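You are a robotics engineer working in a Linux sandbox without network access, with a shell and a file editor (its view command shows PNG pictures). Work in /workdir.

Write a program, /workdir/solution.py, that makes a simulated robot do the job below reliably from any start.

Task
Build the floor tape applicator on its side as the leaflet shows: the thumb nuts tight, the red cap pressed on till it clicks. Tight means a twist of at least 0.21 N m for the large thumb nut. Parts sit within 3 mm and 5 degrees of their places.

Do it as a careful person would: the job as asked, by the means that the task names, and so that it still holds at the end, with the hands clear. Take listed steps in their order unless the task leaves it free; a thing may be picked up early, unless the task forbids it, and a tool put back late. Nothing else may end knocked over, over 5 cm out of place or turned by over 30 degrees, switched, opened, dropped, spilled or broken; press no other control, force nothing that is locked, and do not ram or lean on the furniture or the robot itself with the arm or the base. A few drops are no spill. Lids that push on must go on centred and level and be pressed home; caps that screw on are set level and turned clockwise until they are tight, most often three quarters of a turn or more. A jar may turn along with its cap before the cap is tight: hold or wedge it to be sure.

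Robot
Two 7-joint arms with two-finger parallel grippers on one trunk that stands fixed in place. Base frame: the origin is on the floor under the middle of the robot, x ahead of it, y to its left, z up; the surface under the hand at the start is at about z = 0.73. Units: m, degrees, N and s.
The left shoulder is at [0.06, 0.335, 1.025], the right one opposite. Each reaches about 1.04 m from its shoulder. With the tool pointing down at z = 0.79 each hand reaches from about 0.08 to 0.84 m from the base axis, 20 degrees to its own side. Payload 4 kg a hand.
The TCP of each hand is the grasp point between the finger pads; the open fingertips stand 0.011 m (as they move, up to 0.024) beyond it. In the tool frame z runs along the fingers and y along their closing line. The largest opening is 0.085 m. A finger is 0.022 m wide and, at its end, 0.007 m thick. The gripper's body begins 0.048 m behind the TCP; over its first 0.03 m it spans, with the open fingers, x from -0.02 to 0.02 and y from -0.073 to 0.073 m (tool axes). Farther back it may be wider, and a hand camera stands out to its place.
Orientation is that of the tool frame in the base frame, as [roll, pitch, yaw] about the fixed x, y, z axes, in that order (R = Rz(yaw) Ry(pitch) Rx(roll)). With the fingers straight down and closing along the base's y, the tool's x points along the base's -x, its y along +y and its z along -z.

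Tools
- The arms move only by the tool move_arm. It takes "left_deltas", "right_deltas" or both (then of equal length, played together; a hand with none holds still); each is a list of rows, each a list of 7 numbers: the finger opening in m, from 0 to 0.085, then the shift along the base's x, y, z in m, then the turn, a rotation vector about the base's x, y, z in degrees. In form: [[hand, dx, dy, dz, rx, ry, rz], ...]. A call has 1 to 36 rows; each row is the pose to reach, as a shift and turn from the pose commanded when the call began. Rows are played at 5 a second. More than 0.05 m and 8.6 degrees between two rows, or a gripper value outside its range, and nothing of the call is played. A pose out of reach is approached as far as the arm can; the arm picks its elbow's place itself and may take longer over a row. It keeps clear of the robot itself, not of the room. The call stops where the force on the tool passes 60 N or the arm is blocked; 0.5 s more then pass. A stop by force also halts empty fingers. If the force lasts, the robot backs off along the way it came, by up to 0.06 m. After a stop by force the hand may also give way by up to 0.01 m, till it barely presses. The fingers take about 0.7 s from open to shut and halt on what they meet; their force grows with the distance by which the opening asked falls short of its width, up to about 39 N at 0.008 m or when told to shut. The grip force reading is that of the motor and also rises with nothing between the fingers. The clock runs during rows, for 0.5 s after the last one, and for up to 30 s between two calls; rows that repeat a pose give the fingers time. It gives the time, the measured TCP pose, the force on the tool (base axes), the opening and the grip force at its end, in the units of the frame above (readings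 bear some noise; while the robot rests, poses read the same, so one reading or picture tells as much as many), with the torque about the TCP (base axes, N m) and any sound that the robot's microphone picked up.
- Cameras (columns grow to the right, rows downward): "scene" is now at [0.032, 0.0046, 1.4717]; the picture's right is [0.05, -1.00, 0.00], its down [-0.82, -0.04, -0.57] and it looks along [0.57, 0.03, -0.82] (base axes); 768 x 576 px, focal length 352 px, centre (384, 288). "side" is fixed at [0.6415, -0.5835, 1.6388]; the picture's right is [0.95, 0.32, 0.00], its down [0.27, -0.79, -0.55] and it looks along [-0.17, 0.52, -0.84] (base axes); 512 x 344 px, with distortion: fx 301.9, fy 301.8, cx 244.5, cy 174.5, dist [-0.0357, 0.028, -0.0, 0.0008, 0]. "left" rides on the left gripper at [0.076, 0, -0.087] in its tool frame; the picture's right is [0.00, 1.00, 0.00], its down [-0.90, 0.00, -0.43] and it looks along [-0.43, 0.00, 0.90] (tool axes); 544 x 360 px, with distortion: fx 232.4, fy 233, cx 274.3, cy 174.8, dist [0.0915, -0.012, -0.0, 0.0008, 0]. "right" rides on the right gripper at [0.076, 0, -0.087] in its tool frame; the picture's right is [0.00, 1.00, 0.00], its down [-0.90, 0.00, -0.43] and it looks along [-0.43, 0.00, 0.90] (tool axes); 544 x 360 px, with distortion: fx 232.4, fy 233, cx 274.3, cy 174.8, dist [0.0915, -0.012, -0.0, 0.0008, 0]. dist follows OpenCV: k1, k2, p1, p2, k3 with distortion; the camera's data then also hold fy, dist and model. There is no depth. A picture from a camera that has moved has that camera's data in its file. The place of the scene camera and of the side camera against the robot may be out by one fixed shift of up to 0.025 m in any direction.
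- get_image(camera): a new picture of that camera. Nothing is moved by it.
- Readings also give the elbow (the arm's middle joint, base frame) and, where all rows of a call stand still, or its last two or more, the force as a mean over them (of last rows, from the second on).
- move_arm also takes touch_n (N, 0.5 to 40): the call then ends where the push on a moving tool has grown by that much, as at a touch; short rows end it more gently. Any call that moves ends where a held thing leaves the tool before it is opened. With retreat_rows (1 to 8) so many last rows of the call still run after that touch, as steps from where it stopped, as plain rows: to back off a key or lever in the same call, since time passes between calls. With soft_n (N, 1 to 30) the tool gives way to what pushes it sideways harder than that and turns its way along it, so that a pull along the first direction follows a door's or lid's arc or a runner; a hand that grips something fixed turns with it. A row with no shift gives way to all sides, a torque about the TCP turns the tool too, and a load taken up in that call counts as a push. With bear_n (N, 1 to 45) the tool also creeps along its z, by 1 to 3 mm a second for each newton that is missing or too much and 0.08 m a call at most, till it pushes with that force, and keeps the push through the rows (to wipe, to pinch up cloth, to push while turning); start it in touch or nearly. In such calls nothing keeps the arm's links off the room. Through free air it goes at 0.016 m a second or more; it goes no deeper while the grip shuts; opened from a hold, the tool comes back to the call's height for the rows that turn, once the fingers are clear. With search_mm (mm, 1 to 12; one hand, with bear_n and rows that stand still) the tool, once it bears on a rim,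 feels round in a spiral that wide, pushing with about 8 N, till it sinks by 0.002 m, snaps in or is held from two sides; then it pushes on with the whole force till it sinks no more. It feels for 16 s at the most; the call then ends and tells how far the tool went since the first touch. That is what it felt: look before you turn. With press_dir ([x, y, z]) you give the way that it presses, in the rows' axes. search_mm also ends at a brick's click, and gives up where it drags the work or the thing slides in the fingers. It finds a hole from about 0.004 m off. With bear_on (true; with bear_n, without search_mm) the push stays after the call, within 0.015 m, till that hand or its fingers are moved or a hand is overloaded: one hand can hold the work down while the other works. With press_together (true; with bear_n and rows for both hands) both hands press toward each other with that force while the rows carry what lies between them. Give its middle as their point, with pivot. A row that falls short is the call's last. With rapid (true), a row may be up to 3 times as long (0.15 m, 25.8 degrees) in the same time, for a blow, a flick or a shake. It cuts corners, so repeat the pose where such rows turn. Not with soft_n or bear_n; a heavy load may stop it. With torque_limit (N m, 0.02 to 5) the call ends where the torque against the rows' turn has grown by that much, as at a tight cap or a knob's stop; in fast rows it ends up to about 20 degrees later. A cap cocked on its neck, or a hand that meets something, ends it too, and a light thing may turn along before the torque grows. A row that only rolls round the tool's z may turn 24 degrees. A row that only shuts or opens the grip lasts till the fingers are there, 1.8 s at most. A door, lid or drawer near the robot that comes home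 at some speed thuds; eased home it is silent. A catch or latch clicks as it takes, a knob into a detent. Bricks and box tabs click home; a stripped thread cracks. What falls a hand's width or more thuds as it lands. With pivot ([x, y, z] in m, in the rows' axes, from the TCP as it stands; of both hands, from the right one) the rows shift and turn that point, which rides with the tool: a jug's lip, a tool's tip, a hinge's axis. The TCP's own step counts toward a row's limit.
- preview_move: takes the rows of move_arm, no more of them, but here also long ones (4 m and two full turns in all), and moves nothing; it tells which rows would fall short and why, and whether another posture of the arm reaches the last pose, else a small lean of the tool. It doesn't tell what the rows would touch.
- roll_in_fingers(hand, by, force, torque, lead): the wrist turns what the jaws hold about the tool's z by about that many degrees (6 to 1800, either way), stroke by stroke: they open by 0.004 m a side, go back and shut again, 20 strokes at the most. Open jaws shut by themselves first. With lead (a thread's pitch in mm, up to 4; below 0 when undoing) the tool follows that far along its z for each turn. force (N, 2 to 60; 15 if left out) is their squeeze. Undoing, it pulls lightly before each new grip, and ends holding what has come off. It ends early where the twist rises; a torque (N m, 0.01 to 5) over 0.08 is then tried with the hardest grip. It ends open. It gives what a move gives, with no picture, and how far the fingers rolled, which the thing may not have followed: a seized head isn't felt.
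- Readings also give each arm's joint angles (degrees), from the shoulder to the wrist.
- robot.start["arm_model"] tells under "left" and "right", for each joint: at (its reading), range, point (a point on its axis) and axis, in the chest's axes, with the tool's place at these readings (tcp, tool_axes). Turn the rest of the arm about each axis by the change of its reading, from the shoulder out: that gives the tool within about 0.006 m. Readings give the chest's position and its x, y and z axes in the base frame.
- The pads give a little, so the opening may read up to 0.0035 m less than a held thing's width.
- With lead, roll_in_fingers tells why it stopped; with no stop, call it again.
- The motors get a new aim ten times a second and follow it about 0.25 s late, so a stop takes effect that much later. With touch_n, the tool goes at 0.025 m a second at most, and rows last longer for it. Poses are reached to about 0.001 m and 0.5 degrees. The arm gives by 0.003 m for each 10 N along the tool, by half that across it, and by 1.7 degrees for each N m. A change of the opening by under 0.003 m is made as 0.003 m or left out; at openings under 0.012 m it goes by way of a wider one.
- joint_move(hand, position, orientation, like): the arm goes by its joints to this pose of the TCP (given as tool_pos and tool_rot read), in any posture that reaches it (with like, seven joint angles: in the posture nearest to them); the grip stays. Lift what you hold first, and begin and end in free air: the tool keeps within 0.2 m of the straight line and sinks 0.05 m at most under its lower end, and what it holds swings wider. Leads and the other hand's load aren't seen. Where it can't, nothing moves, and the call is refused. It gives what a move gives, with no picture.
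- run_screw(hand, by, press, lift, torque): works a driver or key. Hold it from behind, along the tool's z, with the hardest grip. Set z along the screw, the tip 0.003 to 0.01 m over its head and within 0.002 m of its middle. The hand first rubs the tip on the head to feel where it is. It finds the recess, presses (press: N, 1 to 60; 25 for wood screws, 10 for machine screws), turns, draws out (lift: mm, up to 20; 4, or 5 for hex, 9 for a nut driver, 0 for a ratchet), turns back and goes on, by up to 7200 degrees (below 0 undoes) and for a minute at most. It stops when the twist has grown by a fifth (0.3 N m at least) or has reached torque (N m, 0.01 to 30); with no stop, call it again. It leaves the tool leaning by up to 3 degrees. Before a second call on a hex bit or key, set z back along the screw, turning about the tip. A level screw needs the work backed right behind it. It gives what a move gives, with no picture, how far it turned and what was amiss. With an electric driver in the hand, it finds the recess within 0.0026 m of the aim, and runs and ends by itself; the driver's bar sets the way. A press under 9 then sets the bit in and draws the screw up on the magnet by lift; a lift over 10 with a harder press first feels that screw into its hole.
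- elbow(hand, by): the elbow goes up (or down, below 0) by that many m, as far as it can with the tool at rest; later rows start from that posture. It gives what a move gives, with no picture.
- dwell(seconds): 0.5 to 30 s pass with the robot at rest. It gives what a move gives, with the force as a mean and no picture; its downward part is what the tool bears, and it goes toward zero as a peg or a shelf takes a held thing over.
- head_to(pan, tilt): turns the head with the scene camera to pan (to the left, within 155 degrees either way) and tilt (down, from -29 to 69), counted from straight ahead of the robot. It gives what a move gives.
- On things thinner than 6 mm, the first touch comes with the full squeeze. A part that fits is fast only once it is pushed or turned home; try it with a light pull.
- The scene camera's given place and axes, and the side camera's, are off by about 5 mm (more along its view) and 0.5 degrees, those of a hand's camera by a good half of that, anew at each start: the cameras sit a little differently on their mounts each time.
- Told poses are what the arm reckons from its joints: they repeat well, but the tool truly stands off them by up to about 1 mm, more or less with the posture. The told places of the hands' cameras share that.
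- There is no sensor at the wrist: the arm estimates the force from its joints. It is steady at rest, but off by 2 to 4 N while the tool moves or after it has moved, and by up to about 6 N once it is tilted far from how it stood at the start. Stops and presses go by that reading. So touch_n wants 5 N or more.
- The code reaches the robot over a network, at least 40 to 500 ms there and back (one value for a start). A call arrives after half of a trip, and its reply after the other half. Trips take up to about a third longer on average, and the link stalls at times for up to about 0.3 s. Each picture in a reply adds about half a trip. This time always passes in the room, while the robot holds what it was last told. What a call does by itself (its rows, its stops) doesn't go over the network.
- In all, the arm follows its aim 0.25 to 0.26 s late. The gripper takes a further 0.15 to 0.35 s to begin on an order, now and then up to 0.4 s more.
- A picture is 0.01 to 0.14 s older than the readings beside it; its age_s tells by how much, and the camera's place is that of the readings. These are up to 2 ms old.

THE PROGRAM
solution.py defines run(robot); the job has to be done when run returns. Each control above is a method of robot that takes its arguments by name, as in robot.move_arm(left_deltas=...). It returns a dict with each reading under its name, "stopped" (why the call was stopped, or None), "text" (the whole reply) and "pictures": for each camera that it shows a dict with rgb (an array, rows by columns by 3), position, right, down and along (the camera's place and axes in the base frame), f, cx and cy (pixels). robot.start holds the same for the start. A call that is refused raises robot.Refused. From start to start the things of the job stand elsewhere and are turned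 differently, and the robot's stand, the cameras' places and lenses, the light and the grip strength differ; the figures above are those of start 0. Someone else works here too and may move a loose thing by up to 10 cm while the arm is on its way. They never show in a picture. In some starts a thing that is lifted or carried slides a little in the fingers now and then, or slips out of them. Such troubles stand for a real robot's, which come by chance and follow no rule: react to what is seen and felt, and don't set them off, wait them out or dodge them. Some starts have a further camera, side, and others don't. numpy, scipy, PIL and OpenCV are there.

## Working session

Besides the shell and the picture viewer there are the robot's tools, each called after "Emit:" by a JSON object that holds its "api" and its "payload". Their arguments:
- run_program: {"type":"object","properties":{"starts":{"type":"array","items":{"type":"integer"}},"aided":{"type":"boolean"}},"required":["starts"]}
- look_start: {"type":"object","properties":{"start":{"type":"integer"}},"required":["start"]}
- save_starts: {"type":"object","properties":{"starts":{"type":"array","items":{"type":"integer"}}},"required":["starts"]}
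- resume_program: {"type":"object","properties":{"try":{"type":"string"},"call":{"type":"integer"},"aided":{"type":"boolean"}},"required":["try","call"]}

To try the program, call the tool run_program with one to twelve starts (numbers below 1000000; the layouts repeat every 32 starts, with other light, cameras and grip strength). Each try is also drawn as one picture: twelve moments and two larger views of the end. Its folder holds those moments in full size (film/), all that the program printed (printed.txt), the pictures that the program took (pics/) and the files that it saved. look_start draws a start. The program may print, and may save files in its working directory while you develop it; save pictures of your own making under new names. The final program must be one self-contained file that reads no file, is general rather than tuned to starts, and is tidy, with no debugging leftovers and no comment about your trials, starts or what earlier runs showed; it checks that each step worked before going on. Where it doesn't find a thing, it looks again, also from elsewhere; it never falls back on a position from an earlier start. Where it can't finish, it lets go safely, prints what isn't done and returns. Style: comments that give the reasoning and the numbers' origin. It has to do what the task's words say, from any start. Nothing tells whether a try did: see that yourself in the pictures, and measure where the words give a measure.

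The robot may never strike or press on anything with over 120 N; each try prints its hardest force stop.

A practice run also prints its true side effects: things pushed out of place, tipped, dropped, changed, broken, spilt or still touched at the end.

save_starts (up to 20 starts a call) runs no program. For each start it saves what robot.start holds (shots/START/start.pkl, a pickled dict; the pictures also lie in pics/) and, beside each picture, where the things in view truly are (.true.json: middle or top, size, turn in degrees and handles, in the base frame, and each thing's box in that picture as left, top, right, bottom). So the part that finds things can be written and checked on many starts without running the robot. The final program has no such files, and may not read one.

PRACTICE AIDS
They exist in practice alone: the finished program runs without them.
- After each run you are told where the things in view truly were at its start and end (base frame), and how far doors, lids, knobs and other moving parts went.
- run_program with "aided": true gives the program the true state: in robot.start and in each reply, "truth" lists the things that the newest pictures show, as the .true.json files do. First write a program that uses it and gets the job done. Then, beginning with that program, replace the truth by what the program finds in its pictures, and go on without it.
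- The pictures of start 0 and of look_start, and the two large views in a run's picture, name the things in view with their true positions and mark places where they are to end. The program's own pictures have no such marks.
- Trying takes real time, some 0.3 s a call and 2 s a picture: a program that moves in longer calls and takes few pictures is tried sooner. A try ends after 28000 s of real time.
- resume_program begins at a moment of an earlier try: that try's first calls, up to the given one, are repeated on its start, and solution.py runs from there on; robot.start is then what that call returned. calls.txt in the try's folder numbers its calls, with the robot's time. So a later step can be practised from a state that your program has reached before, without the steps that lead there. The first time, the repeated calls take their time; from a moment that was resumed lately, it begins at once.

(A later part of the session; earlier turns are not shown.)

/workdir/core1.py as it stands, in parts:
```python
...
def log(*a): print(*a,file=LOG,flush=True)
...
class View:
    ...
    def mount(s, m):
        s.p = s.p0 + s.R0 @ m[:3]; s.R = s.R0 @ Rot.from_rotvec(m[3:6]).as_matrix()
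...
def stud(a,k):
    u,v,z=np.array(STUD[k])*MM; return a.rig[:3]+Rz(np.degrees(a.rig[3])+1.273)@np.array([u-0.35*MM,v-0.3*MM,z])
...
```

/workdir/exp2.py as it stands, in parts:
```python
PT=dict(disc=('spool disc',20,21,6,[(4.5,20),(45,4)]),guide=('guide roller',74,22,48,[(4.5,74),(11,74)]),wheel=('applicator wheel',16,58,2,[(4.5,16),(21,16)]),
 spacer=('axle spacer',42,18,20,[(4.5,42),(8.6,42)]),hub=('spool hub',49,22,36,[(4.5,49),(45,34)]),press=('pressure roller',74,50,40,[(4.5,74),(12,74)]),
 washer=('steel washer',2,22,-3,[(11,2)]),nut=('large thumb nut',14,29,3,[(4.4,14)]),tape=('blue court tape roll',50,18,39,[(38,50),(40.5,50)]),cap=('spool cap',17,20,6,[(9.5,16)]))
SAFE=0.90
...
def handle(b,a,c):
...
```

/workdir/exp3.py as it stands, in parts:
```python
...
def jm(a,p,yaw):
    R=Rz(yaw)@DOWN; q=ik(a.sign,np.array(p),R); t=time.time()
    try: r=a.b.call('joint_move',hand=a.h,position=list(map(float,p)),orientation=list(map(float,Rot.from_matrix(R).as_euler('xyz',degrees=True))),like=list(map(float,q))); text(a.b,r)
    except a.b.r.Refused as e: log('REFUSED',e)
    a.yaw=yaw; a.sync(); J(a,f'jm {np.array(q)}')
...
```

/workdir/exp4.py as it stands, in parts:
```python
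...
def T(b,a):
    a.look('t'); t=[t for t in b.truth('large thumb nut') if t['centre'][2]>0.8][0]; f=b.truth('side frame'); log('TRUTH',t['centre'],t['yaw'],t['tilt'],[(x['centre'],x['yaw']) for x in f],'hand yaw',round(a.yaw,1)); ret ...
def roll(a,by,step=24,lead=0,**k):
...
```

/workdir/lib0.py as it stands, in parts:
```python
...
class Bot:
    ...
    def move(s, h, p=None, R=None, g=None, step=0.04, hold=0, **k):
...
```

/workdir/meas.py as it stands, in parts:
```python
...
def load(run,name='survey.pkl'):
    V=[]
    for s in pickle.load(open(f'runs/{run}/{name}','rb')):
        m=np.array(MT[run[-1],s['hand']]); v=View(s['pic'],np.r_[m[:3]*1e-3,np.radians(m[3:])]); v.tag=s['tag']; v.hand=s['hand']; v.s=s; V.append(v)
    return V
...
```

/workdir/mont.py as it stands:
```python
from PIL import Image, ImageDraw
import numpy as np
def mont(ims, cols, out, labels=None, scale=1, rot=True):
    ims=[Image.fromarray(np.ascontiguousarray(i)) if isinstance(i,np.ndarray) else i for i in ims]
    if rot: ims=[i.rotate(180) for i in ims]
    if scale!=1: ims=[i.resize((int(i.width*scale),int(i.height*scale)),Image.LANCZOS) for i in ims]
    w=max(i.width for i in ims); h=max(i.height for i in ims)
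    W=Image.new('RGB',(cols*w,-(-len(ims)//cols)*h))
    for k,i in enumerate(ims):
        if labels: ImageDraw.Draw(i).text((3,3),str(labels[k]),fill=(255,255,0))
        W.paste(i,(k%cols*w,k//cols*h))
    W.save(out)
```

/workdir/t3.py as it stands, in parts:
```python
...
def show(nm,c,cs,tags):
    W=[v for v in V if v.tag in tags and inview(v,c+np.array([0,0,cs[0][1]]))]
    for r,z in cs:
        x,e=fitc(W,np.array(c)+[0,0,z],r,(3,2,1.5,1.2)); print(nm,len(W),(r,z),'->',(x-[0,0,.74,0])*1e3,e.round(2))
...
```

```bash
cd /workdir
mkdir -p src && cat > src/a_head.py <<'E'
"""Builds the floor tape applicator as its leaflet shows.

The hand cameras are calibrated on the base frame and survey the table. Each part is then found by fitting its shape to
the pictures, gripped where the fingers have room, measured again in the fingers above its stud, felt onto the stud and
checked in a last picture. Lengths are in metres (tables in millimetres), angles in degrees, forces in newtons.
"""
from collections import namedtuple

import cv2
import numpy as np
from scipy import ndimage
from scipy.optimize import least_squares
from scipy.spatial.transform import Rotation

MM = 0.001
EYE = np.eye(3)
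UP = EYE[2]
DOWN = np.diag([-1.0, 1.0, -1.0])  # tool axes with the fingers down and the camera toward the robot: yaw 0


class Trouble(Exception):
    """Something went otherwise than planned; the step is begun again from a fresh look."""


def turn(vector):
    return Rotation.from_rotvec(vector, degrees=True).as_matrix()


def turn_vector(matrix):
    return Rotation.from_matrix(matrix).as_rotvec(degrees=True)


def spin(angle):
    return turn(angle * UP)


def length(v):
    return np.linalg.norm(v, axis=-1)


def unit(v):
    return v / np.maximum(length(v), 1e-12)[..., None]


def heading(v):
    return np.degrees(np.arctan2(v[1], v[0]))


def angle_between(a, b):
    return np.degrees(np.arctan2(length(np.cross(a, b)), a @ b))


def swing(a, b):
    """The rotation vector of the shortest turn from direction a to direction b."""
    return unit(np.cross(a, b)) * angle_between(a, b)


def ramp(value, low, high):
    return np.clip((value - low) / (high - low), 0, 1)


def at_height(p, z):
    return np.array([p[0], p[1], z])


def grid(*axes):
    return np.stack(np.meshgrid(*axes, indexing="ij"), -1)

E
cat > src/b_shapes.py <<'E'

# ----------------------------------------------------------------------------------------------------------------------
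# Shapes
# ----------------------------------------------------------------------------------------------------------------------

# A prism from z0 to z1 over all that lies within r of the line a-b: a cylinder if a = b, else a bar with round ends.
Solid = namedtuple("Solid", "colour r z0 z1 a b axes")


def solid(colour, r, z0, z1, a=(0, 0), b=None, axes=EYE):
    return Solid(colour, r * MM, z0 * MM, z1 * MM, np.array(a) * MM, np.array(a if b is None else b) * MM, axes)


def nearest_on(p, a, b):
    """The point of the line piece a-b that is nearest to p."""
    d = b - a
    return a + np.clip(((p - a) * d).sum(-1) / ((d * d).sum(-1) + 1e-12), 0, 1)[..., None] * d


def inside(s, points, margin):
    q = points @ s.axes
    return ((length(q[..., :2] - nearest_on(q[..., :2], s.a, s.b)) < s.r + margin)
            & (q[..., 2] > s.z0 - margin) & (q[..., 2] < s.z1 + margin))


def outline(s, r, step):
    """Points round a solid's centre line at the distance r, with their outward normals."""
    count = int(np.clip(2 * np.pi * r / step, 12 if r > 0.003 else 6, 48))
    angles = np.arange(count) * 2 * np.pi / count
    normals = np.column_stack([np.cos(angles), np.sin(angles)])
    points = np.where((normals @ (s.b - s.a) > 0)[:, None], s.b, s.a) + r * normals
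    along = np.linspace(s.a, s.b, int(length(s.b - s.a) / step) + 2)[1:-1]
    across = np.tile(unit(s.b - s.a)[::-1] * [1, -1], (len(along), 1))
    points = np.vstack([points, along + r * across, along - r * across])
    return np.pad(points, ((0, 0), (0, 1))), np.pad(np.vstack([normals, across, -across]), ((0, 0), (0, 1)))


class Shape:
    """A union of solids. A solid that lies within an earlier one marks a bore or a ring of another colour on its ends.

    skin: points on the surface with normals and colours. rims: points on the solids' end edges, with the normals of
    the wall and of the end face that meet there and the wall's height.
    """

    def __init__(self, name, *solids, step=4.0):
        self.name, self.solids = name, solids
        step *= MM
        skin, rims = [], []
        for i, s in enumerate(solids):
            def bare(points, normals):
                # Under another solid, or in a face that a later one shares, a point is not seen.
                covered = [inside(o, points + 0.2 * MM * normals * (1 if j < i else -1), 0)
                           | inside(o, points + 0.2 * MM * normals, 0) for j, o in enumerate(solids) if j != i]
                return ~np.any(covered, 0) if covered else np.ones(len(points), bool)

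            points, normals = outline(s, s.r, step)
            layers = int((s.z1 - s.z0) / step) + 1
            patches = [(points + (s.z0 + (k + 0.5) * (s.z1 - s.z0) / layers) * UP, normals) for k in range(layers)]
            for z, side in ((s.z0, -UP), (s.z1, UP)):
                for r in np.arange(s.r - min(step, s.r) / 2, 0, -step * 0.8):
                    ring = outline(s, r, step)[0] + z * UP
                    patches.append((ring, np.tile(side, (len(ring), 1))))
                rim, wall, face = (points + z * UP) @ s.axes.T, normals @ s.axes.T, s.axes @ side
                keep = ~np.any([inside(o, rim + 0.2 * MM * face, 0.3 * MM) for o in solids if o is not s]
                               + [np.zeros(len(rim), bool)], 0)
                flush = np.any([inside(o, rim + 0.3 * MM * (wall - face), 0) for o in solids if o is not s]
                               + [np.zeros(len(rim), bool)], 0)
                keep &= ~np.any([inside(o, rim + 0.3 * MM * (wall - face), 0) for o in solids
                                 if o is not s and o.colour == s.colour] + [np.zeros(len(rim), bool)], 0)
                rims.append(np.column_stack([rim, wall, np.tile(face, (len(rim), 1)),
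                                             np.where(flush, 0, s.z1 - s.z0), np.full(len(rim), i)])[keep])
            for points, normals in patches:
                points, normals = points @ s.axes.T, normals @ s.axes.T
                skin.append(np.column_stack([points, normals, np.full(len(points), i)])[bare(points, normals)])
        self.skin, self.rims = np.vstack(skin), np.vstack(rims)
        low, high = self.rims[:, :3].min(0), self.rims[:, :3].max(0)
        self.middle, self.reach, self.height = (low + high) / 2, length(high - low) / 2, high[2]


class Body:
    """A shape at a place: p is the origin of its solids and R its axes."""

    def __init__(self, shape, p, R=EYE):
        self.shape, self.p, self.R = shape, np.array(p, float), R
        self.axis = R[:, 2]
        self.middle = self.p + R @ shape.middle

    def point(self, local):
        return self.p + np.asarray(local) @ self.R.T

    def moved(self, shift, rotation=EYE, about=None):
        about = self.middle if about is None else about
        return Body(self.shape, about + shift + rotation @ (self.p - about), rotation @ self.R)

    def surface(self):
        return self.point(np.vstack([self.shape.skin[:, :3], self.shape.rims[:, :3]]))

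    def hides(self, points, eye, margin=-0.4 * MM):
        """Which points this body covers from the eye. It is taken a little thinner so as not to hide its own skin."""
        hidden = np.zeros(len(points), bool)
        near = length(nearest_on(self.middle, points, eye) - self.middle) < self.shape.reach + abs(margin)
        for s in self.shape.solids if near.any() else ():
            axes = self.R @ s.axes
            start, way = (points[near] - self.p) @ axes, (eye - points[near]) @ axes
            t = (np.array([s.z0 - margin, s.z1 + margin]) - start[:, 2:]) / (way[:, 2:] + 1e-12)
            t0, t1 = np.clip(t.min(1), 0, 1), np.clip(t.max(1), 0, 1)
            q0, q1 = start[:, :2] + t0[:, None] * way[:, :2], start[:, :2] + t1[:, None] * way[:, :2]
            q = nearest_on(nearest_on((q0 + q1) / 2, s.a, s.b), q0, q1)
            hidden[near] |= (t1 > t0) & (length(q - nearest_on(q, s.a, s.b)) < s.r + margin)
        return hidden

    def edges(self, eye):
        """The edges that face the eye: points, directions, outward normals, the seen width of the wall beside a crease
        (infinite where the edge has none beside it) and the solid's number."""
        rims = self.shape.rims
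        points, wall, face = self.point(rims[:, :3]), rims[:, 3:6] @ self.R.T, rims[:, 6:9] @ self.R.T
        sight = unit(eye - points)
        wall_seen, face_seen = (sight * wall).sum(1), (sight * face).sum(1)
        crease = (wall_seen > 0) & (face_seen > 0) & (rims[:, 9] > 0)
        outward = np.where((face_seen > 0)[:, None], wall, wall + face)
        rows = [np.column_stack([points, np.cross(wall, face), outward, np.where(crease, rims[:, 9] * wall_seen, np.inf),
                                 rims[:, 10]])[(face_seen > 0) | ((wall_seen > 0) & (rims[:, 9] > 0))]]
        for i, s in enumerate(self.shape.solids):
            axes = self.R @ s.axes
            heights = np.linspace(s.z0, s.z1, int((s.z1 - s.z0) / 0.004) + 2)[1:-1]
            for end in (s.a, s.b)[:1 + any(s.a != s.b)]:
                to_eye = ((eye - self.p) @ axes)[:2] - end
                spread = np.degrees(np.arccos(min(s.r / (length(to_eye) + 1e-9), 1)))
                for normal in (spin(heading(to_eye) + side * spread)[:, 0] for side in (-1, 1) if spread > 0):
                    line = self.p + (np.append(end, 0) + s.r * normal + heights[:, None] * UP) @ axes.T
                    rows.append(np.column_stack([line, np.tile([*axes[:, 2], *axes @ normal, np.inf, i], (len(line), 1))]))
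        rows = np.vstack(rows)
        return rows[~self.hides(rows[:, :3], eye)]


# The kit's sizes, measured in calibrated close-ups. Each part's origin is on its bore's axis at its underside.
# Studs: place on the base frame and top above the mat. A takes the wheels, G the guide roller, P the pressure roller,
# S the spool, H and the short pin L the handle. Both frames are bars of radius 14 mm from stud to stud.
STUDS = {"A": (0, 0, 112), "G": (105, -2.3, 97), "P": (180, -4, 112), "S": (95, 95, 106), "H": (-10, 100, 112),
         "L": (-32.6, 122.6, 31)}
BORE = 4.5


def bars(thickness, *pairs):
    return [solid("orange", 14.2, 0, thickness, STUDS[a][:2], STUDS[b][:2]) for a, b in pairs]


BASE = Shape("base frame", *bars(12, "AP", "PS", "SH", "HA", "HL"), step=5)
FRAME = Shape("side frame", *bars(8, "AP", "PS", "SH", "HA"), step=5)
STUD_SHAPES = {k: Shape("stud " + k, solid(None, 4, 12, top, (u, v))) for k, (u, v, top) in STUDS.items()}
DISC = Shape("spool disc", solid("dark", 45, 0, 4), solid("dark", 10.5, 4, 20), solid(None, BORE, 0, 20), step=5)
GUIDE = Shape("guide roller", solid("white", 11, 0, 74), solid(None, BORE, 0, 74))
WHEEL = Shape("wheel", solid("dark", 29, 0, 16), solid("white", 21, 0, 16), solid(None, BORE, 0, 16))
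TAPE = Shape("tape roll", solid("blue", 56, 0, 50), solid(None, 40.5, 0, 50), step=6)
SPACER = Shape("spacer", solid("steel", 9, 0, 42), solid(None, BORE, 0, 42), step=3)
HUB = Shape("spool hub", solid("yellow", 37, 0, 30), solid("yellow", 45, 30, 34), solid("yellow", 11.3, 34, 49),
            solid(None, BORE, 0, 49), step=5)
PRESSURE = Shape("pressure roller", solid("green", 25, 11, 63), solid("steel", 12, 0, 74), solid(None, BORE, 0, 74))
WASHER = Shape("washer", solid("steel", 11, 0, 2), solid(None, BORE, 0, 2), step=2.5)
NUT = Shape("thumb nut", solid("dark", 15, 0, 14), solid(None, 5.8, 0, 14), step=3)
CAP = Shape("red cap", solid("red", 10, 0, 17), solid(None, 4, 0, 12), step=3)
# The handle's x runs from its hole for H through its hole for L and on along the grip, which is 37 mm above the foot.
ALONG_X = np.array([[0.0, 0, 1], [1, 0, 0], [0, 1, 0]])
HANDLE = Shape("handle", solid("dark", 14, 0, 74, (0, 0), (32, 0)), solid("dark", 11, 44, 54, (0, 37), axes=ALONG_X),
               solid("dark", 16.3, 54, 157, (0, 37), axes=ALONG_X), solid(None, BORE, 0, 74),
               solid(None, BORE, 0, 74, (32, 0)))

E
cat > src/c_arm.py <<'E'

# ----------------------------------------------------------------------------------------------------------------------
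# The arms
# ----------------------------------------------------------------------------------------------------------------------

FULL_OPEN = 0.085
UPPER_ARM, FOREARM, HAND = 0.4208, 0.3143, 0.3095  # shoulder to elbow to wrist to TCP, from the robot's arm model


def fingertip(opening):
    """How far the fingertips stand beyond the TCP: the fingers swing on 57 mm links, from 11 mm open to 24 mm shut."""
    return np.sqrt(0.05715 ** 2 - (opening / 2 - 0.0055) ** 2) - 0.0326


def gripper_boxes(opening):
    """The hand as boxes (lowest and highest corner) in tool axes, with y mirrored onto its positive side."""
    g, t = opening / 2 / MM, fingertip(opening) / MM
    return MM * np.array([
        [[-11, g, t - 37], [11, g + 7, t]],                    # pad
        [[-11, g, t - 42], [11, g + 13, t - 6]],               # finger
        [[-19.5, g, t - 52], [19.5, g + 30, t - 40]],          # knuckle
        [[-19.5, g * 0.6, t - 66], [19.5, min(g + 40, 73), t - 52]],
        [[-20, 0, -100], [20, 73, -48]],                       # palm and links
        [[-40, 0, -350], [40, 42, -95]],                       # body and wrist
        [[40, 0, -118], [100, 20, -82]],                       # camera
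        [[38, 0, -175], [78, 46, -118]]])                      # its housing


def clearance(points, p, R, opening):
    """The least distance between the hand and the points; below zero where one lies inside it."""
    q = (points - p) @ R
    q[:, 1] = abs(q[:, 1])
    boxes = gripper_boxes(opening)
    out = np.maximum(boxes[:, :1] - q, q - boxes[:, 1:])
    return (length(np.maximum(out, 0)) + np.minimum(out.max(-1), 0)).min(initial=1.0)


def yaw_and_lean(R):
    lean = swing(UP, -R[:, 2])
    return heading((turn(-lean) @ R @ DOWN)[:, 0]), lean


def tool_axes(yaw, pitch=0.0):
    """Fingers down at this yaw, then pitched about their closing line; a positive pitch lowers the camera."""
    return spin(yaw) @ DOWN @ turn([0, -pitch, 0])


class Arm:
    """One arm. p, R and opening are what it was last told; yaw counts on through whole turns like the last joint."""

    def __init__(self, robot, name):
        self.robot, self.name, self.side = robot, name, 1 if name == "left" else -1
        self.shoulder = np.array([0.06, 0.33 * self.side, 1.025])
        self.camera = Camera()
        self.reply, self.opening, self.yaw = robot.start, FULL_OPEN, 0.0
        self.assume(*self.measured())
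        self.parked = False

    def read(self, key):
        return np.array(self.reply[f"{self.name}_{key}"])

    def measured(self):
        return self.read("tool_pos"), Rotation.from_euler("xyz", self.read("tool_rot"), degrees=True).as_matrix()

    def assume(self, p, R):
        self.p, self.R = p, R
        self.yaw += (yaw_and_lean(R)[0] - self.yaw + 180) % 360 - 180

    def joints(self, p, R):
        """The joint angles for a pose with the elbow on top, and the distance from shoulder to wrist."""
        wrist = p - HAND * R[:, 2] - self.shoulder
        d = length(wrist)
        elbow = np.arccos(np.clip((d * d - UPPER_ARM ** 2 - FOREARM ** 2) / (2 * UPPER_ARM * FOREARM), -1, 1))
        lift = np.arccos(wrist[2] / d) - np.arctan2(FOREARM * np.sin(elbow), UPPER_ARM + FOREARM * np.cos(elbow))
        lift, elbow = np.degrees([lift, elbow])
        rest = (spin(heading(wrist)) @ turn([0, lift + elbow, 0])).T @ R @ np.diag([-1.0, -1.0, 1.0])
        q5, q6, q7 = heading(rest[:, 2]), angle_between(rest[:, 2], UP), heading(rest[2] * [-1, 1, 1])
        return np.array([-self.side * heading(wrist), lift, 0, elbow, self.side * q5, q6, self.side * q7]), d

    def strain(self, p, R):
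        """0 for an easy pose, 1 at the edge of what the arm does well: the stretched arm spans 0.735 m, the elbow
        stops at 145 degrees, the wrist at 117 and the last joint at 175."""
        q, d = self.joints(p, R)
        return max(0.0, (d - 0.67) / 0.05, (q[3] - 125) / 12, (q[5] - 95) / 15, (25 - q[5]) / 15,
                   (abs(q[4]) - 80) / 30, (abs(q[6]) - 115) / 35)

    def middle_yaw(self, p):
        """The yaw at which the last joint is in the middle of its range: the camera faces away from the shoulder."""
        return heading(p - self.shoulder) + 180

    def call(self, tool, **arguments):
        try:
            self.reply = getattr(self.robot, tool)(**arguments)
        except self.robot.Refused as refusal:
            raise Trouble(f"{tool} was refused: {refusal}") from None
        return self.reply["stopped"]

    def send(self, poses, **guards):
        """Plays (p, R) rows. Returns whether a touch or twist that the guards ask for ended them."""
        rows = [[float(x) for x in (self.opening, *(p - self.p), *turn_vector(R @ self.R.T))] for p, R in poses]
        stopped = self.call("move_arm", **{self.name + "_deltas": rows}, **guards)
        self.parked = False
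        p, R = self.measured()
        # Readings scatter by 0.3 mm and 0.15 degrees, so the told pose is kept as long as they agree with it.
        off, askew = length(p - poses[-1][0]), length(turn_vector(R @ poses[-1][1].T))
        for pose in poses if not stopped else ():
            self.assume(*pose)
        if stopped or off > 0.0013 or askew > 0.9 or "bear_n" in guards:
            self.assume(p, R)
        if stopped:
            self.yaw = self.unwound(p, R)
        if stopped and (not guards or "left the tool" in stopped):
            raise Trouble(f"the {self.name} arm was stopped: {stopped}")
        if not stopped and not guards and (off > 0.006 or askew > 3):
            raise Trouble(f"the {self.name} arm fell short by {off / MM:.0f} mm and {askew:.0f} degrees")
        return bool(stopped)

    def unwound(self, p, R):
        """The yaw of a pose, counted within the last joint's range."""
        middle = self.middle_yaw(p)
        return middle + (yaw_and_lean(R)[0] - middle + 180) % 360 - 180

    def way(self, p, R, step=0.045):
        """Rows along the straight way to a pose, with a gentle start and end."""
        yaw, lean, lean0 = self.unwound(p, R), yaw_and_lean(R)[1], yaw_and_lean(self.R)[1]
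        rows = max(length(p - self.p) / step, (abs(yaw - self.yaw) + length(lean - lean0)) / 8.3)
        count = int(np.ceil(rows)) + (2 if rows > 1 and step > 0.005 else 0)
        k = np.arange(max(count, 1))
        share = np.cumsum(np.minimum(np.minimum(k + 1, len(k) - k) / 3, 1) if step > 0.005 else np.ones(len(k)))
        return [(self.p + s * (p - self.p), turn(lean0 + s * (lean - lean0)) @ tool_axes(self.yaw + s * (yaw - self.yaw)))
                for s in share / share[-1]]

    def go(self, p, R=None, opening=None, step=0.045, **guards):
        """Goes straight to a pose. Returns whether a guard ended the move."""
        self.opening = self.opening if opening is None else opening
        turning = R is not None and length(turn_vector(R @ self.R.T)) > 20
        rows = self.way(np.array(p, float), self.R if R is None else R, step)
        # The elbow sinks sideways as the hand turns, and a wall may stand beside it: long turns go in pieces.
        for piece in np.array_split(np.arange(len(rows)), -(-len(rows) // (15 if turning else 36))):
            if self.send([rows[i] for i in piece], **guards):
                return True
            if turning:
                self.raise_elbow()
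        return False

    def raise_elbow(self):
        swivel = self.read("joint angles")[2]
        if abs(swivel) > 45 or (swivel < -28 and self.side * self.read("elbow")[1] > 0.40):
            self.call("elbow", hand=self.name, by=0.3)
            self.assume(*self.measured())

    def grip(self, opening):
        """Opens or shuts the fingers and returns their gap."""
        self.opening = opening
        self.send([(self.p, self.R)] * 2)
        return float(self.read("finger_gap"))

    def look(self):
        picture = self.robot.get_image(camera=self.name)["pictures"][self.name]
        return View(picture, self.camera, (self.p, self.R, float(self.read("finger_gap"))))

    def rest_pose(self):
        """Drawn back in front of its own shoulder, clear of the other arm's work and of the head camera's view."""
        return np.array([0.30, 0.38 * self.side, 1.0]), tool_axes(90 * self.side)

    def unfold(self):
        """Goes to rest by the joints, into the posture with the elbow on top, whichever posture the arm is in."""
        p, R = self.rest_pose()
        for goal in (p, p + [0.1, -0.08 * self.side, 0.05], at_height(self.p, 1.05)):
            try:
                self.call("joint_move", hand=self.name, position=goal.tolist(), like=self.joints(goal, R)[0].tolist(),
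                          orientation=Rotation.from_matrix(R).as_euler("xyz", degrees=True).tolist())
            except Trouble:
                continue
            self.assume(*self.measured())
            self.yaw = self.unwound(self.p, self.R)
            if abs(self.read("joint angles") - self.joints(self.p, self.R)[0]).max() < 30:
                break
        self.go(p, R)
        self.parked = True

E
cat > src/d_view.py <<'E'

# ----------------------------------------------------------------------------------------------------------------------
# Pictures
# ----------------------------------------------------------------------------------------------------------------------

class Camera:
    """What is learnt about a camera: its mount's error (shift and turn in its own axes) and the mat's colour in it."""

    def __init__(self):
        self.mount, self.mat = np.zeros(6), None


class View:
    def __init__(self, picture, camera, hand=None):
        self.rgb, self.camera = np.asarray(picture["rgb"], np.float32), camera
        self.told_p = np.array(picture["position"], float)
        self.told_R = Rotation.from_matrix(np.column_stack([picture[k] for k in ("right", "down", "along")])).as_matrix()
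        self.focal = np.array([picture["f"], picture.get("fy", picture["f"])])
        self.centre = np.array([picture["cx"], picture["cy"]], float)
        self.dist = np.array(picture.get("dist", np.zeros(5)), float)
        self.remount()
        # Where the picture shows the room, and not its own border or the hand that carries the camera.
        self.free = np.zeros(self.rgb.shape[:2], np.uint8)
        self.free[3:-3, 3:-3] = 1
        if hand:
            p, R, gap = hand
            for low, high in gripper_boxes(gap)[:5]:
                corners = grid(*np.linspace(low - MM, high + MM, 4).T).reshape(-1, 3)
                for mirror in ([1, 1, 1], [1, -1, 1]):
                    self.blank(self.free, p + (corners * mirror) @ R.T)

    def remount(self):
        self.p = self.told_p + self.told_R @ self.camera.mount[:3]
        self.R = self.told_R @ Rotation.from_rotvec(self.camera.mount[3:]).as_matrix()

    def project(self, points):
        q = (points - self.p) @ self.R
        x, y = np.moveaxis(q[..., :2] / np.maximum(q[..., 2:], 1e-3), -1, 0)
        k1, k2, p1, p2, k3 = self.dist
        r2 = np.minimum(x * x + y * y, 3.0)  # beyond the picture's corners the polynomial would fold back
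        k = 1 + r2 * (k1 + r2 * (k2 + r2 * k3))
        x, y = np.clip(x, -9, 9), np.clip(y, -9, 9)
        return self.centre + self.focal * np.stack([x * k + 2 * p1 * x * y + p2 * (r2 + 2 * x * x),
                                                    y * k + 2 * p2 * x * y + p1 * (r2 + 2 * y * y)], -1)

    def blank(self, image, points):
        """Clears the image within the convex outline of the points."""
        cv2.fillConvexPoly(image, cv2.convexHull(np.round(self.project(points)).astype(np.int32)), 0)

    def pixel_size(self, point):
        return max((point - self.p) @ self.R[:, 2], 0.02) / self.focal[0]

    def orange(self):
        """1 on the frames, whose red is 2.5 times their green; on wood and yellow plastic it is under 1.4 times."""
        return ramp(np.log((self.rgb[..., 0] + 4) / (self.rgb[..., 1] + 4)), 0.45, 0.7).astype(np.float32)


def sample(image, uv, how=cv2.INTER_LINEAR):
    """The image's values at an array of pixel places; 0 outside it."""
    flat = uv.reshape(-1, 2).astype(np.float32)
    padded = np.vstack([flat, np.zeros((-len(flat) % 512 + 512, 2), np.float32)]).reshape(-1, 512, 2)
    return cv2.remap(image, padded, None, how).reshape(-1, *image.shape[2:])[:len(flat)].reshape(
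        uv.shape[:-1] + image.shape[2:])


def match_edges(view, body, reach, others=()):
    """Looks for the strongest edge within so many pixels across each edge of the body that the view should show.

    Returns the body's points (in its own axes), the pixels found for them, the edges' normals in the picture, and the
    number of points that were looked for.
    """
    rows = body.edges(view.p)
    rows = rows[rows[:, 9] > (reach + 1.5) * view.pixel_size(body.middle)]  # a crease too near the outline would take it
    plate = body.shape in (BASE, FRAME)
    if plate:
        # A plate's upper outline is sharp, while shadow blurs its foot.
        rows = rows[np.isinf(rows[:, 9]) & ((rows[:, :3] - body.middle) @ body.axis > 0.49 * body.shape.height)]
    for other in others:
        rows = rows[~other.hides(rows[:, :3], view.p, 1.5 * MM)]
    uv = view.project(rows[:, :3])
    normal = unit(view.project(rows[:, :3] + 1e-4 * rows[:, 3:6]) - uv)[:, ::-1] * [1, -1]
    normal *= np.sign(((view.project(rows[:, :3] + 1e-4 * rows[:, 6:9]) - uv) * normal).sum(1))[:, None]
    shown = sample(view.free, uv[:, None] + np.array([-1.5, 1.5])[:, None] * normal[:, None], cv2.INTER_NEAREST).all(1)
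    rows, uv, normal = rows[shown], uv[shown], normal[shown]
    if not len(rows):
        return rows[:, :3], uv, normal, 0
    steps = np.arange(-reach - 2.5, reach + 2.6, 0.25)
    profile = sample(view.rgb, uv[:, None] + steps[:, None] * normal[:, None], cv2.INTER_CUBIC)
    slope = 4 * ndimage.gaussian_filter1d(profile, 2.5, axis=1, order=1)  # grey levels per pixel
    strength = slope @ [-1, 0.5, 0.5] / 2.5 if plate else length(slope)  # outward from a plate the red falls
    best = 10 + strength[:, 10:-10].argmax(1)
    before, peak, after = (strength[np.arange(len(best)), best + i] for i in (-1, 0, 1))
    found = (peak > 4) & (peak >= before) & (peak >= after)  # the grain makes slopes of 1 to 3
    offset = steps[best] + 0.125 * (before - after) / np.minimum(before - 2 * peak + after, -1e-6)
    return (((rows[:, :3] - body.p) @ body.R)[found], (uv + offset[:, None] * normal)[found], normal[found], len(rows))


def misfit(views, matches, body):
    return np.concatenate([((view.project(body.point(local)) - uv) * normal).sum(1)
                           for view, (local, uv, normal, _) in zip(views, matches)])


def fit(views, body, slack, reaches=(4, 2.5, 1.5), others=(), axes=EYE):
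    """Moves a body until its edges lie on those in the views.

    slack: how far it may be expected to shift along (mm) and turn about (degrees) the given axes; 0 holds it fixed.
    Returns the body and the share of its edge points that lie within 0.7 px of an edge in the picture.
    """
    slack = np.array(slack, float)
    loose = slack > 0

    def place(x):
        change = np.zeros(6)
        change[loose] = x
        return body.moved(axes @ change[:3] * MM, turn(axes @ change[3:]))

    x, errors, wanted = np.zeros(loose.sum()), np.zeros(0), 0
    for reach in reaches:
        now = place(x)
        matches = [match_edges(view, now, reach, others) for view in views]
        wanted = sum(m[3] for m in matches)
        for _ in range(3):
            # Gauss-Newton steps with Cauchy weights, so that stray edges count little.
            errors = misfit(views, matches, place(x))
            slopes = np.column_stack([(misfit(views, matches, place(x + d)) - errors) / 0.05
                                      for d in 0.05 * np.eye(len(x))])
            weights = 1 / (1 + (errors / (0.3 * reach)) ** 2)
            prior = 1 / slack[loose] ** 2
            x = x - np.linalg.solve(slopes.T @ (weights[:, None] * slopes) + np.diag(prior),
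                                    slopes.T @ (weights * errors) + prior * x)
    return place(x), (abs(errors) < 0.7).sum() / max(wanted, 20)


def overhead(views, images, cells):
    """The mean of the views' images at a grid of points, and how many views see each point."""
    total, count = 0.0, 0.0
    for view, image in zip(views, images):
        uv = view.project(cells)
        seen = sample(view.free, uv, cv2.INTER_NEAREST).astype(np.float32)
        total, count = total + seen * sample(image, uv), count + seen
    return total / np.maximum(count, 1), count


CELL = 0.002


def table_cells(low, high, z):
    return grid(np.arange(low[0], high[0], CELL), np.arange(low[1], high[1], CELL), [z])[:, :, 0]


def match_section(image, cells, shape, z, yaws):
    """Slides and turns a shape's section at its height z over an overhead image. Returns the best body and its score:
    the image's mean inside the section less its mean in a band round it."""
    half = np.arange(-int(shape.reach / CELL) - 5, int(shape.reach / CELL) + 6) * CELL
    best = (None, -1.0)
    for yaw in yaws:
        local = grid(half, half, [0.0])[:, :, 0] @ spin(yaw) + at_height(shape.middle, z)
        section = np.any([inside(s, local, 0) for s in shape.solids], 0)
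        band = ndimage.binary_dilation(section, iterations=4) & ~section
        score = cv2.filter2D(image, -1, section / section.sum() - band / band.sum(), borderType=cv2.BORDER_CONSTANT)
        peak = np.unravel_index(score.argmax(), score.shape)
        if score[peak] > best[1]:
            best = Body(shape, cells[peak] - spin(yaw) @ at_height(shape.middle, z), spin(yaw)), float(score[peak])
    return best


def calibrate(camera, views, base):
    """Fits the camera's mount and the base frame's place together to the frame's outline in all the views."""
    def place(x):
        camera.mount = np.append(x[4:7] * MM, np.radians(x[7:]))
        for view in views:
            view.remount()
        return base.moved(x[:3] * MM, spin(x[3]))

    x = np.zeros(10)
    for reach in (12, 8, 5, 3, 2, 2):
        now = place(x)
        matches = [match_edges(view, now, reach) for view in views]
        result = least_squares(lambda x: np.append(misfit(views, matches, place(x)), x / 50), x, loss="soft_l1",
                               f_scale=0.4)
        x = result.x
    return place(x), (abs(result.fun) < 0.7).sum() / max(sum(m[3] for m in matches), 100)

E
cat > t10.py <<'E'
import pickle,time
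exec(''.join(open(f'src/{n}.py').read() for n in ('a_head','b_shapes','c_arm','d_view')))
np.set_printoptions(precision=2,suppress=True,linewidth=200)
for sh in (BASE,FRAME,DISC,GUIDE,WHEEL,TAPE,SPACER,HUB,PRESSURE,WASHER,NUT,CAP,HANDLE): print(sh.name,len(sh.skin),len(sh.rims),np.bincount(sh.skin[:,6].astype(int)),np.bincount(sh.rims[:,10].astype(int)))
class R0: pass
for s in range(16):
    d=pickle.load(open(f'shots/{s}/start.pkl','rb')); v=View(d['pictures']['scene'],Camera()); t=time.time()
    cells=table_cells((0.2,-0.6),(0.85,0.6),0.752); im=overhead([v],[v.orange()],cells)[0]
    b,sc=match_section(im,cells,BASE,0.012,range(0,360,6)); f,sf=match_section(im,cells,FRAME,0.008,range(0,360,6))
    print(s,b.p*1e3,heading(b.R[:,0]).round(),round(sc,2),f.p*1e3,round(sf,2),round(time.time()-t,1))
r=R0(); r.start=d; a=Arm(r,'right'); print(a.joints(np.array([0.55,-0.25,0.95]),tool_axes(-90)), tool_axes(0,20)@[0.076,0,-0.087])
E
python3 t10.py
```

```text
base frame 2002 396 [560 483 382 375 202] [128  90  74  68  36]
side frame 1678 364 [496 432 344 406] [128  90  76  70]
spool disc 707 109 [631  64  12] [96 13]
guide roller 387 34 [375  12] [34]
wheel 591 90 [383 196  12] [90]
tape roll 1080 96 [714 366] [96]
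spacer 360 36 [324  36] [36]
spool hub 1045 156 [530 423  80  12] [46 96 14]
pressure roller 948 114 [774 162  12] [78 36]
washer 177 54 [141  36] [54]
thumb nut 355 62 [319  36] [62]
red cap 208 40 [196  12] [40]
handle 1731 133 [894  55 758  12  12] [74  9 50]<string>:576: RuntimeWarning: invalid value encountered in divide
Traceback (most recent call last):
  File "/workdir/t10.py", line 10, in <module>
    print(s,b.p*1e3,heading(b.R[:,0]).round(),round(sc,2),f.p*1e3,round(sf,2),round(time.time()-t,1))
            ^^^
AttributeError: 'NoneType' object has no attribute 'p'
```

```bash
cd /workdir && python3 - <<'E'
s=open('src/b_shapes.py').read()
a=s.index("        skin, rims = [], []"); b=s.index("        self.skin, self.rims =")
s=s[:a]+'''        hair = 0.2 * MM
        skin, rims = [], []
        for i, s in enumerate(solids):
            others = solids[:i] + solids[i + 1:]
            points, normals = outline(s, s.r, step)
            layers = int((s.z1 - s.z0) / step) + 1
            patches = [(points + (s.z0 + (k + 0.5) * (s.z1 - s.z0) / layers) * UP, normals) for k in range(layers)]
            for z, side in ((s.z0, -UP), (s.z1, UP)):
                for r in np.arange(s.r - min(step, s.r) / 2, 0, -step * 0.8):
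                    ring = outline(s, r, step)[0] + z * UP
                    patches.append((ring, np.tile(side, (len(ring), 1))))
                rim, wall, face = (points + z * UP) @ s.axes.T, normals @ s.axes.T, s.axes @ side
                beside = rim + hair * (wall - face)
                seen = ~inside(others, rim + hair * (face - wall)) & ~inside([o for o in others if o.colour == s.colour], beside)
                rims.append(np.column_stack([rim, wall, np.tile(face, (len(rim), 1)),
                                             ~inside(others, beside) * (s.z1 - s.z0), np.full(len(rim), i)])[seen])
            for points, normals in patches:
                points, normals = points @ s.axes.T, normals @ s.axes.T
                seen = ~inside(others, points + hair * normals) & ~inside(solids[i + 1:], points - hair * normals)
                skin.append(np.column_stack([points, normals, np.full(len(points), i)])[seen])
'''+s[b:]
a=s.index("def inside("); b=s.index("def outline(")
s=s[:a]+'''def inside(solids, points):
    found = np.zeros(points.shape[:-1], bool)
    for s in solids:
        q = points @ s.axes
        found |= (length(q[..., :2] - nearest_on(q[..., :2], s.a, s.b)) < s.r) & (q[..., 2] > s.z0) & (q[..., 2] < s.z1)
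    return found


'''+s[b:]
open('src/b_shapes.py','w').write(s)
s=open('src/d_view.py').read()
s=s.replace("np.any([inside(s, local, 0) for s in shape.solids], 0)","inside(shape.solids, local)")
open('src/d_view.py','w').write(s)
E
sed -i 's/BASE,0.012/BASE,0.0119/; s/FRAME,0.008/FRAME,0.0079/' t10.py; python3 t10.py
```

```text
base frame 2002 452 [560 483 382 375 202] [150 108  80  78  36]
side frame 1678 440 [496 432 344 406] [150 108  92  90]
spool disc 707 133 [631  64  12] [96 13 24]
guide roller 387 58 [375  12] [34 24]
wheel 591 178 [383 196  12] [90 64 24]
tape roll 1080 180 [714 366] [96 84]
spacer 360 60 [324  36] [36 24]
spool hub 1045 180 [530 423  80  12] [46 96 14 24]
pressure roller 948 138 [774 162  12] [78 36 24]
washer 177 78 [141  36] [54 24]
thumb nut 355 86 [319  36] [62 24]
red cap 208 52 [196  12] [40 12]
handle 1731 181 [894  55 758  12  12] [74  9 50 24 24]
0 [422.7   91.82 740.1 ] -90.0 0.77 [384.   423.12 744.1 ] 0.76 1.4
1 [378.7  331.82 740.1 ] -90.0 0.73 [380.   331.12 744.1 ] 0.77 1.3
2 [354.7  351.82 740.1 ] -90.0 0.76 [354.   353.12 744.1 ] 0.78 1.4
3 [434.7  329.82 740.1 ] -90.0 0.74 [436.   331.12 744.1 ] 0.75 1.4
4 [392.7  399.82 740.1 ] -90.0 0.75 [394.   401.12 744.1 ] 0.77 1.4
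5 [462.7  399.82 740.1 ] -90.0 0.72 [462.   399.12 744.1 ] 0.77 1.4
6 [432.7  379.82 740.1 ] -90.0 0.74 [432.   381.12 744.1 ] 0.78 1.4
7 [498.7   97.82 740.1 ] -90.0 0.68 [464.   431.12 744.1 ] 0.67 1.4
8 [502.7  319.82 740.1 ] -90.0 0.71 [502.   319.12 744.1 ] 0.74 1.4
9 [350.7  367.82 740.1 ] -90.0 0.75 [352.   369.12 744.1 ] 0.79 1.3
10 [380.7  329.82 740.1 ] -90.0 0.77 [380.   329.12 744.1 ] 0.8 1.3
11 [480.7   69.82 740.1 ] -90.0 0.62 [442.   405.12 744.1 ] 0.61 1.3
12 [430.7  421.82 740.1 ] -90.0 0.72 [430.   421.12 744.1 ] 0.74 1.4
13 [394.7  323.82 740.1 ] -90.0 0.77 [396.   323.12 744.1 ] 0.81 1.3
14 [400.7  395.82 740.1 ] -90.0 0.73 [400.   397.12 744.1 ] 0.75 1.4
15 [434.7  145.82 740.1 ] -90.0 0.74 [400.   471.12 744.1 ] 0.77 1.4
(array([ 9.27, 29.99,  0.  , 84.44, -0.  , 65.57, 80.73]), np.float64(0.5490812781364888)) [-0.1   0.    0.06]
```

```bash
cd /workdir && cat > src/e_tmp.py <<'E'

def find_base(view, low, high, z):
    """The base frame: of the two orange frames, the one with a lug at L."""
    cells = table_cells(low, high, z + BASE.height)
    image = overhead([view], [view.orange()], cells)[0]
    for _ in range(2):
        frame, score = match_section(image, cells, FRAME, 0.004, range(0, 360, 4))
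        base = Body(BASE, at_height(frame.p, z), frame.R)
        lug = length(cells - base.point(np.append(STUDS["L"][:2], 12) * MM)) < 0.008
        if score > 0.4 and lug.any() and image[lug].mean() > 0.4:
            return base
        image[inside(FRAME.solids, (cells - at_height(frame.p, z + 0.008)) @ frame.R)] = 0
    return None


def run(robot):
    left, right = Arm(robot, "left"), Arm(robot, "right")
    left.unfold(); right.unfold()
    robot.head_to(pan=0, tilt=55)
    scene = View(robot.get_image(camera="scene")["pictures"]["scene"], Camera())
    base = find_base(scene, (0.2, -0.6), (0.85, 0.6), 0.74)
    for arm in (left, right):
        s = arm.side; views = []
        c = at_height(base.middle, 0.74)
        arm.go(c + [0, -0.03 * s, 0.24], tool_axes(90 * s)); views.append(arm.look())
        base = find_base(views[0], c - 0.22, c + 0.22, 0.74)
        c = at_height(base.middle, 0.74)
        for yaw, pitch, z in ((90, 25, 0.18), (90, -20, 0.18), (180, 0, 0.165), (270, 0, 0.165)):
            arm.go(c + [0, 0, z], tool_axes(yaw * s, pitch)); views.append(arm.look())
        base, q = calibrate(arm.camera, views, base)
        print(arm.name, (base.p / MM).round(1), round(heading(base.R[:, 0]), 2), (arm.camera.mount * [1e3, 1e3, 1e3, 57.3, 57.3, 57.3]).round(2), round(q, 2), arm.read('time') if 0 else arm.reply['time'])
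        y0 = base.p[1] - 0.085
        far = 0.335 if s > 0 else 0.36
        for yaw, v, u in ((270, 0.15, 0.17), (270, 0.15, far), (180, 0.1, far), (90, 0.04, far), (90, 0.04, 0.18)):
            arm.go([base.p[0] + v, y0 + s * u, 0.95], tool_axes(yaw * s)); arm.look()
        arm.go(*arm.rest_pose())
E
cat > dev.py <<'E'

# ---- dev hooks ----
import pickle, time as _t
np.set_printoptions(precision=1, suppress=True, linewidth=200)
_LOG = open('log.txt', 'w'); _SHOTS = []; _N = [0]
def dlog(*a): print(*a, file=_LOG, flush=True)
class _Robot:
    def __init__(s, r): s.r = r; s.start = r.start; s.Refused = r.Refused
    def __getattr__(s, name):
        def f(**k):
            r = getattr(s.r, name)(**k); _N[0] += 1
            if name == 'get_image':
                s.pic = r
                if k['camera'] == 'scene': _SHOTS.append(dict(n=_N[0], cam='scene', pic=r['pictures']['scene'], truth=r.get('truth')))
                return r
            h = k.get('hand') or ('left' if 'left_deltas' in k else 'right')
            g = {a: b for a, b in k.items() if not a.endswith('deltas') and a not in ('hand', 'like', 'orientation', 'position')}
            extra = [l for l in r['text'].split('\n') if not l.startswith(('left', 'right', 'time', 'chest', 'head', 'stopped', 'hardest', 'stops so'))]
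            dlog(f"[{_N[0]}] t{r['time']} {h[0]} {name[:4]}", np.array(r[h + '_tool_pos']) * 1e3, np.round(r[h + '_tool_rot']).astype(int), 'F', np.array(r[h + '_wrist_force']), 'Tz', r[h + '_wrist_torque'][2], 'g', round(r[h + '_finger_gap'] * 1e3, 1), r[h + '_grip_force'], 'J', np.round(r[h + '_joint angles']).astype(int)[[2, 6]], 'Ey', round(r[h + '_elbow'][1], 2), g or '', (r['stopped'] or '')[:70], extra or '')
            return r
        return f
_look = Arm.look
def _dlook(self):
    v = _look(self); r = self.robot.pic
    _SHOTS.append(dict(n=_N[0], cam=self.name, pic=r['pictures'][self.name], truth=r.get('truth'), hand=(self.p, self.R, float(self.read('finger_gap'))), mount=self.camera.mount.copy()))
    v.n = _N[0]; dlog(f'[{_N[0]}] look {self.name}')
    return v
Arm.look = _dlook
_run = run
def run(robot):
    try: _run(_Robot(robot))
    finally: pickle.dump(_SHOTS, open('shots.pkl', 'wb'))
E
cat src/a_head.py src/b_shapes.py src/c_arm.py src/d_view.py src/e_tmp.py dev.py > solution.py; cat > t11.py <<'E'
import pickle,time
exec(''.join(open(f'src/{n}.py').read() for n in ('a_head','b_shapes','c_arm','d_view','e_tmp')))
np.set_printoptions(precision=2,suppress=True,linewidth=200)
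for s in range(0,16,2):
    d=pickle.load(open(f'shots/{s}/start.pkl','rb')); v=View(d['pictures']['scene'],Camera()); t=time.time()
    b=find_base(v,(0.2,-0.6),(0.85,0.6),0.74); print(s,b.p*1e3,heading(b.R[:,0]).round(),round(time.time()-t,1))
S=[d for d in pickle.load(open('runs/008_start13/shots.pkl','rb')) if d['tag']=='cal' and d['hand']=='left']; cam=Camera(); V=[View(d['pic'],cam,(d['pos'],d['rot'],d['gap'])) for d in S]
t=time.time(); b=find_base(V[3],np.array([0.28,-0.3]),np.array([0.7,0.14]),0.74); print(b.p,time.time()-t); b,q=calibrate(cam,V,b); print(b.p*1e3,heading(b.R[:,0]),cam.mount*[1e3,1e3,1e3,57.3,57.3,57.3],q,time.time()-t)
from mont import mont
mont([(v.rgb*(0.5+0.5*v.free[...,None])).astype(np.uint8) for v in V[:2]],2,'v/a.png')
E
python3 t11.py
```

```text
0 [425.    92.74 740.  ] -92.0 1.9
2 [393.    20.74 740.  ] -92.0 1.9
4 [433.    68.74 740.  ] -92.0 1.9
6 [467.06  53.39 740.  ] -88.0 1.9
8 [541.    -9.26 740.  ] -92.0 1.9
10 [421.     0.74 740.  ] -92.0 1.9
12 [465.06  95.39 740.  ] -88.0 1.9
14 [437.    66.74 740.  ] -92.0 1.9
[ 0.44 -0.    0.74] 0.6312427520751953
[436.89  -1.41 740.91] -89.75555159247148 [ 0.02  1.43 -2.16 -0.14  0.08  0.34] 0.7902097902097902 0.8195900917053223
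```

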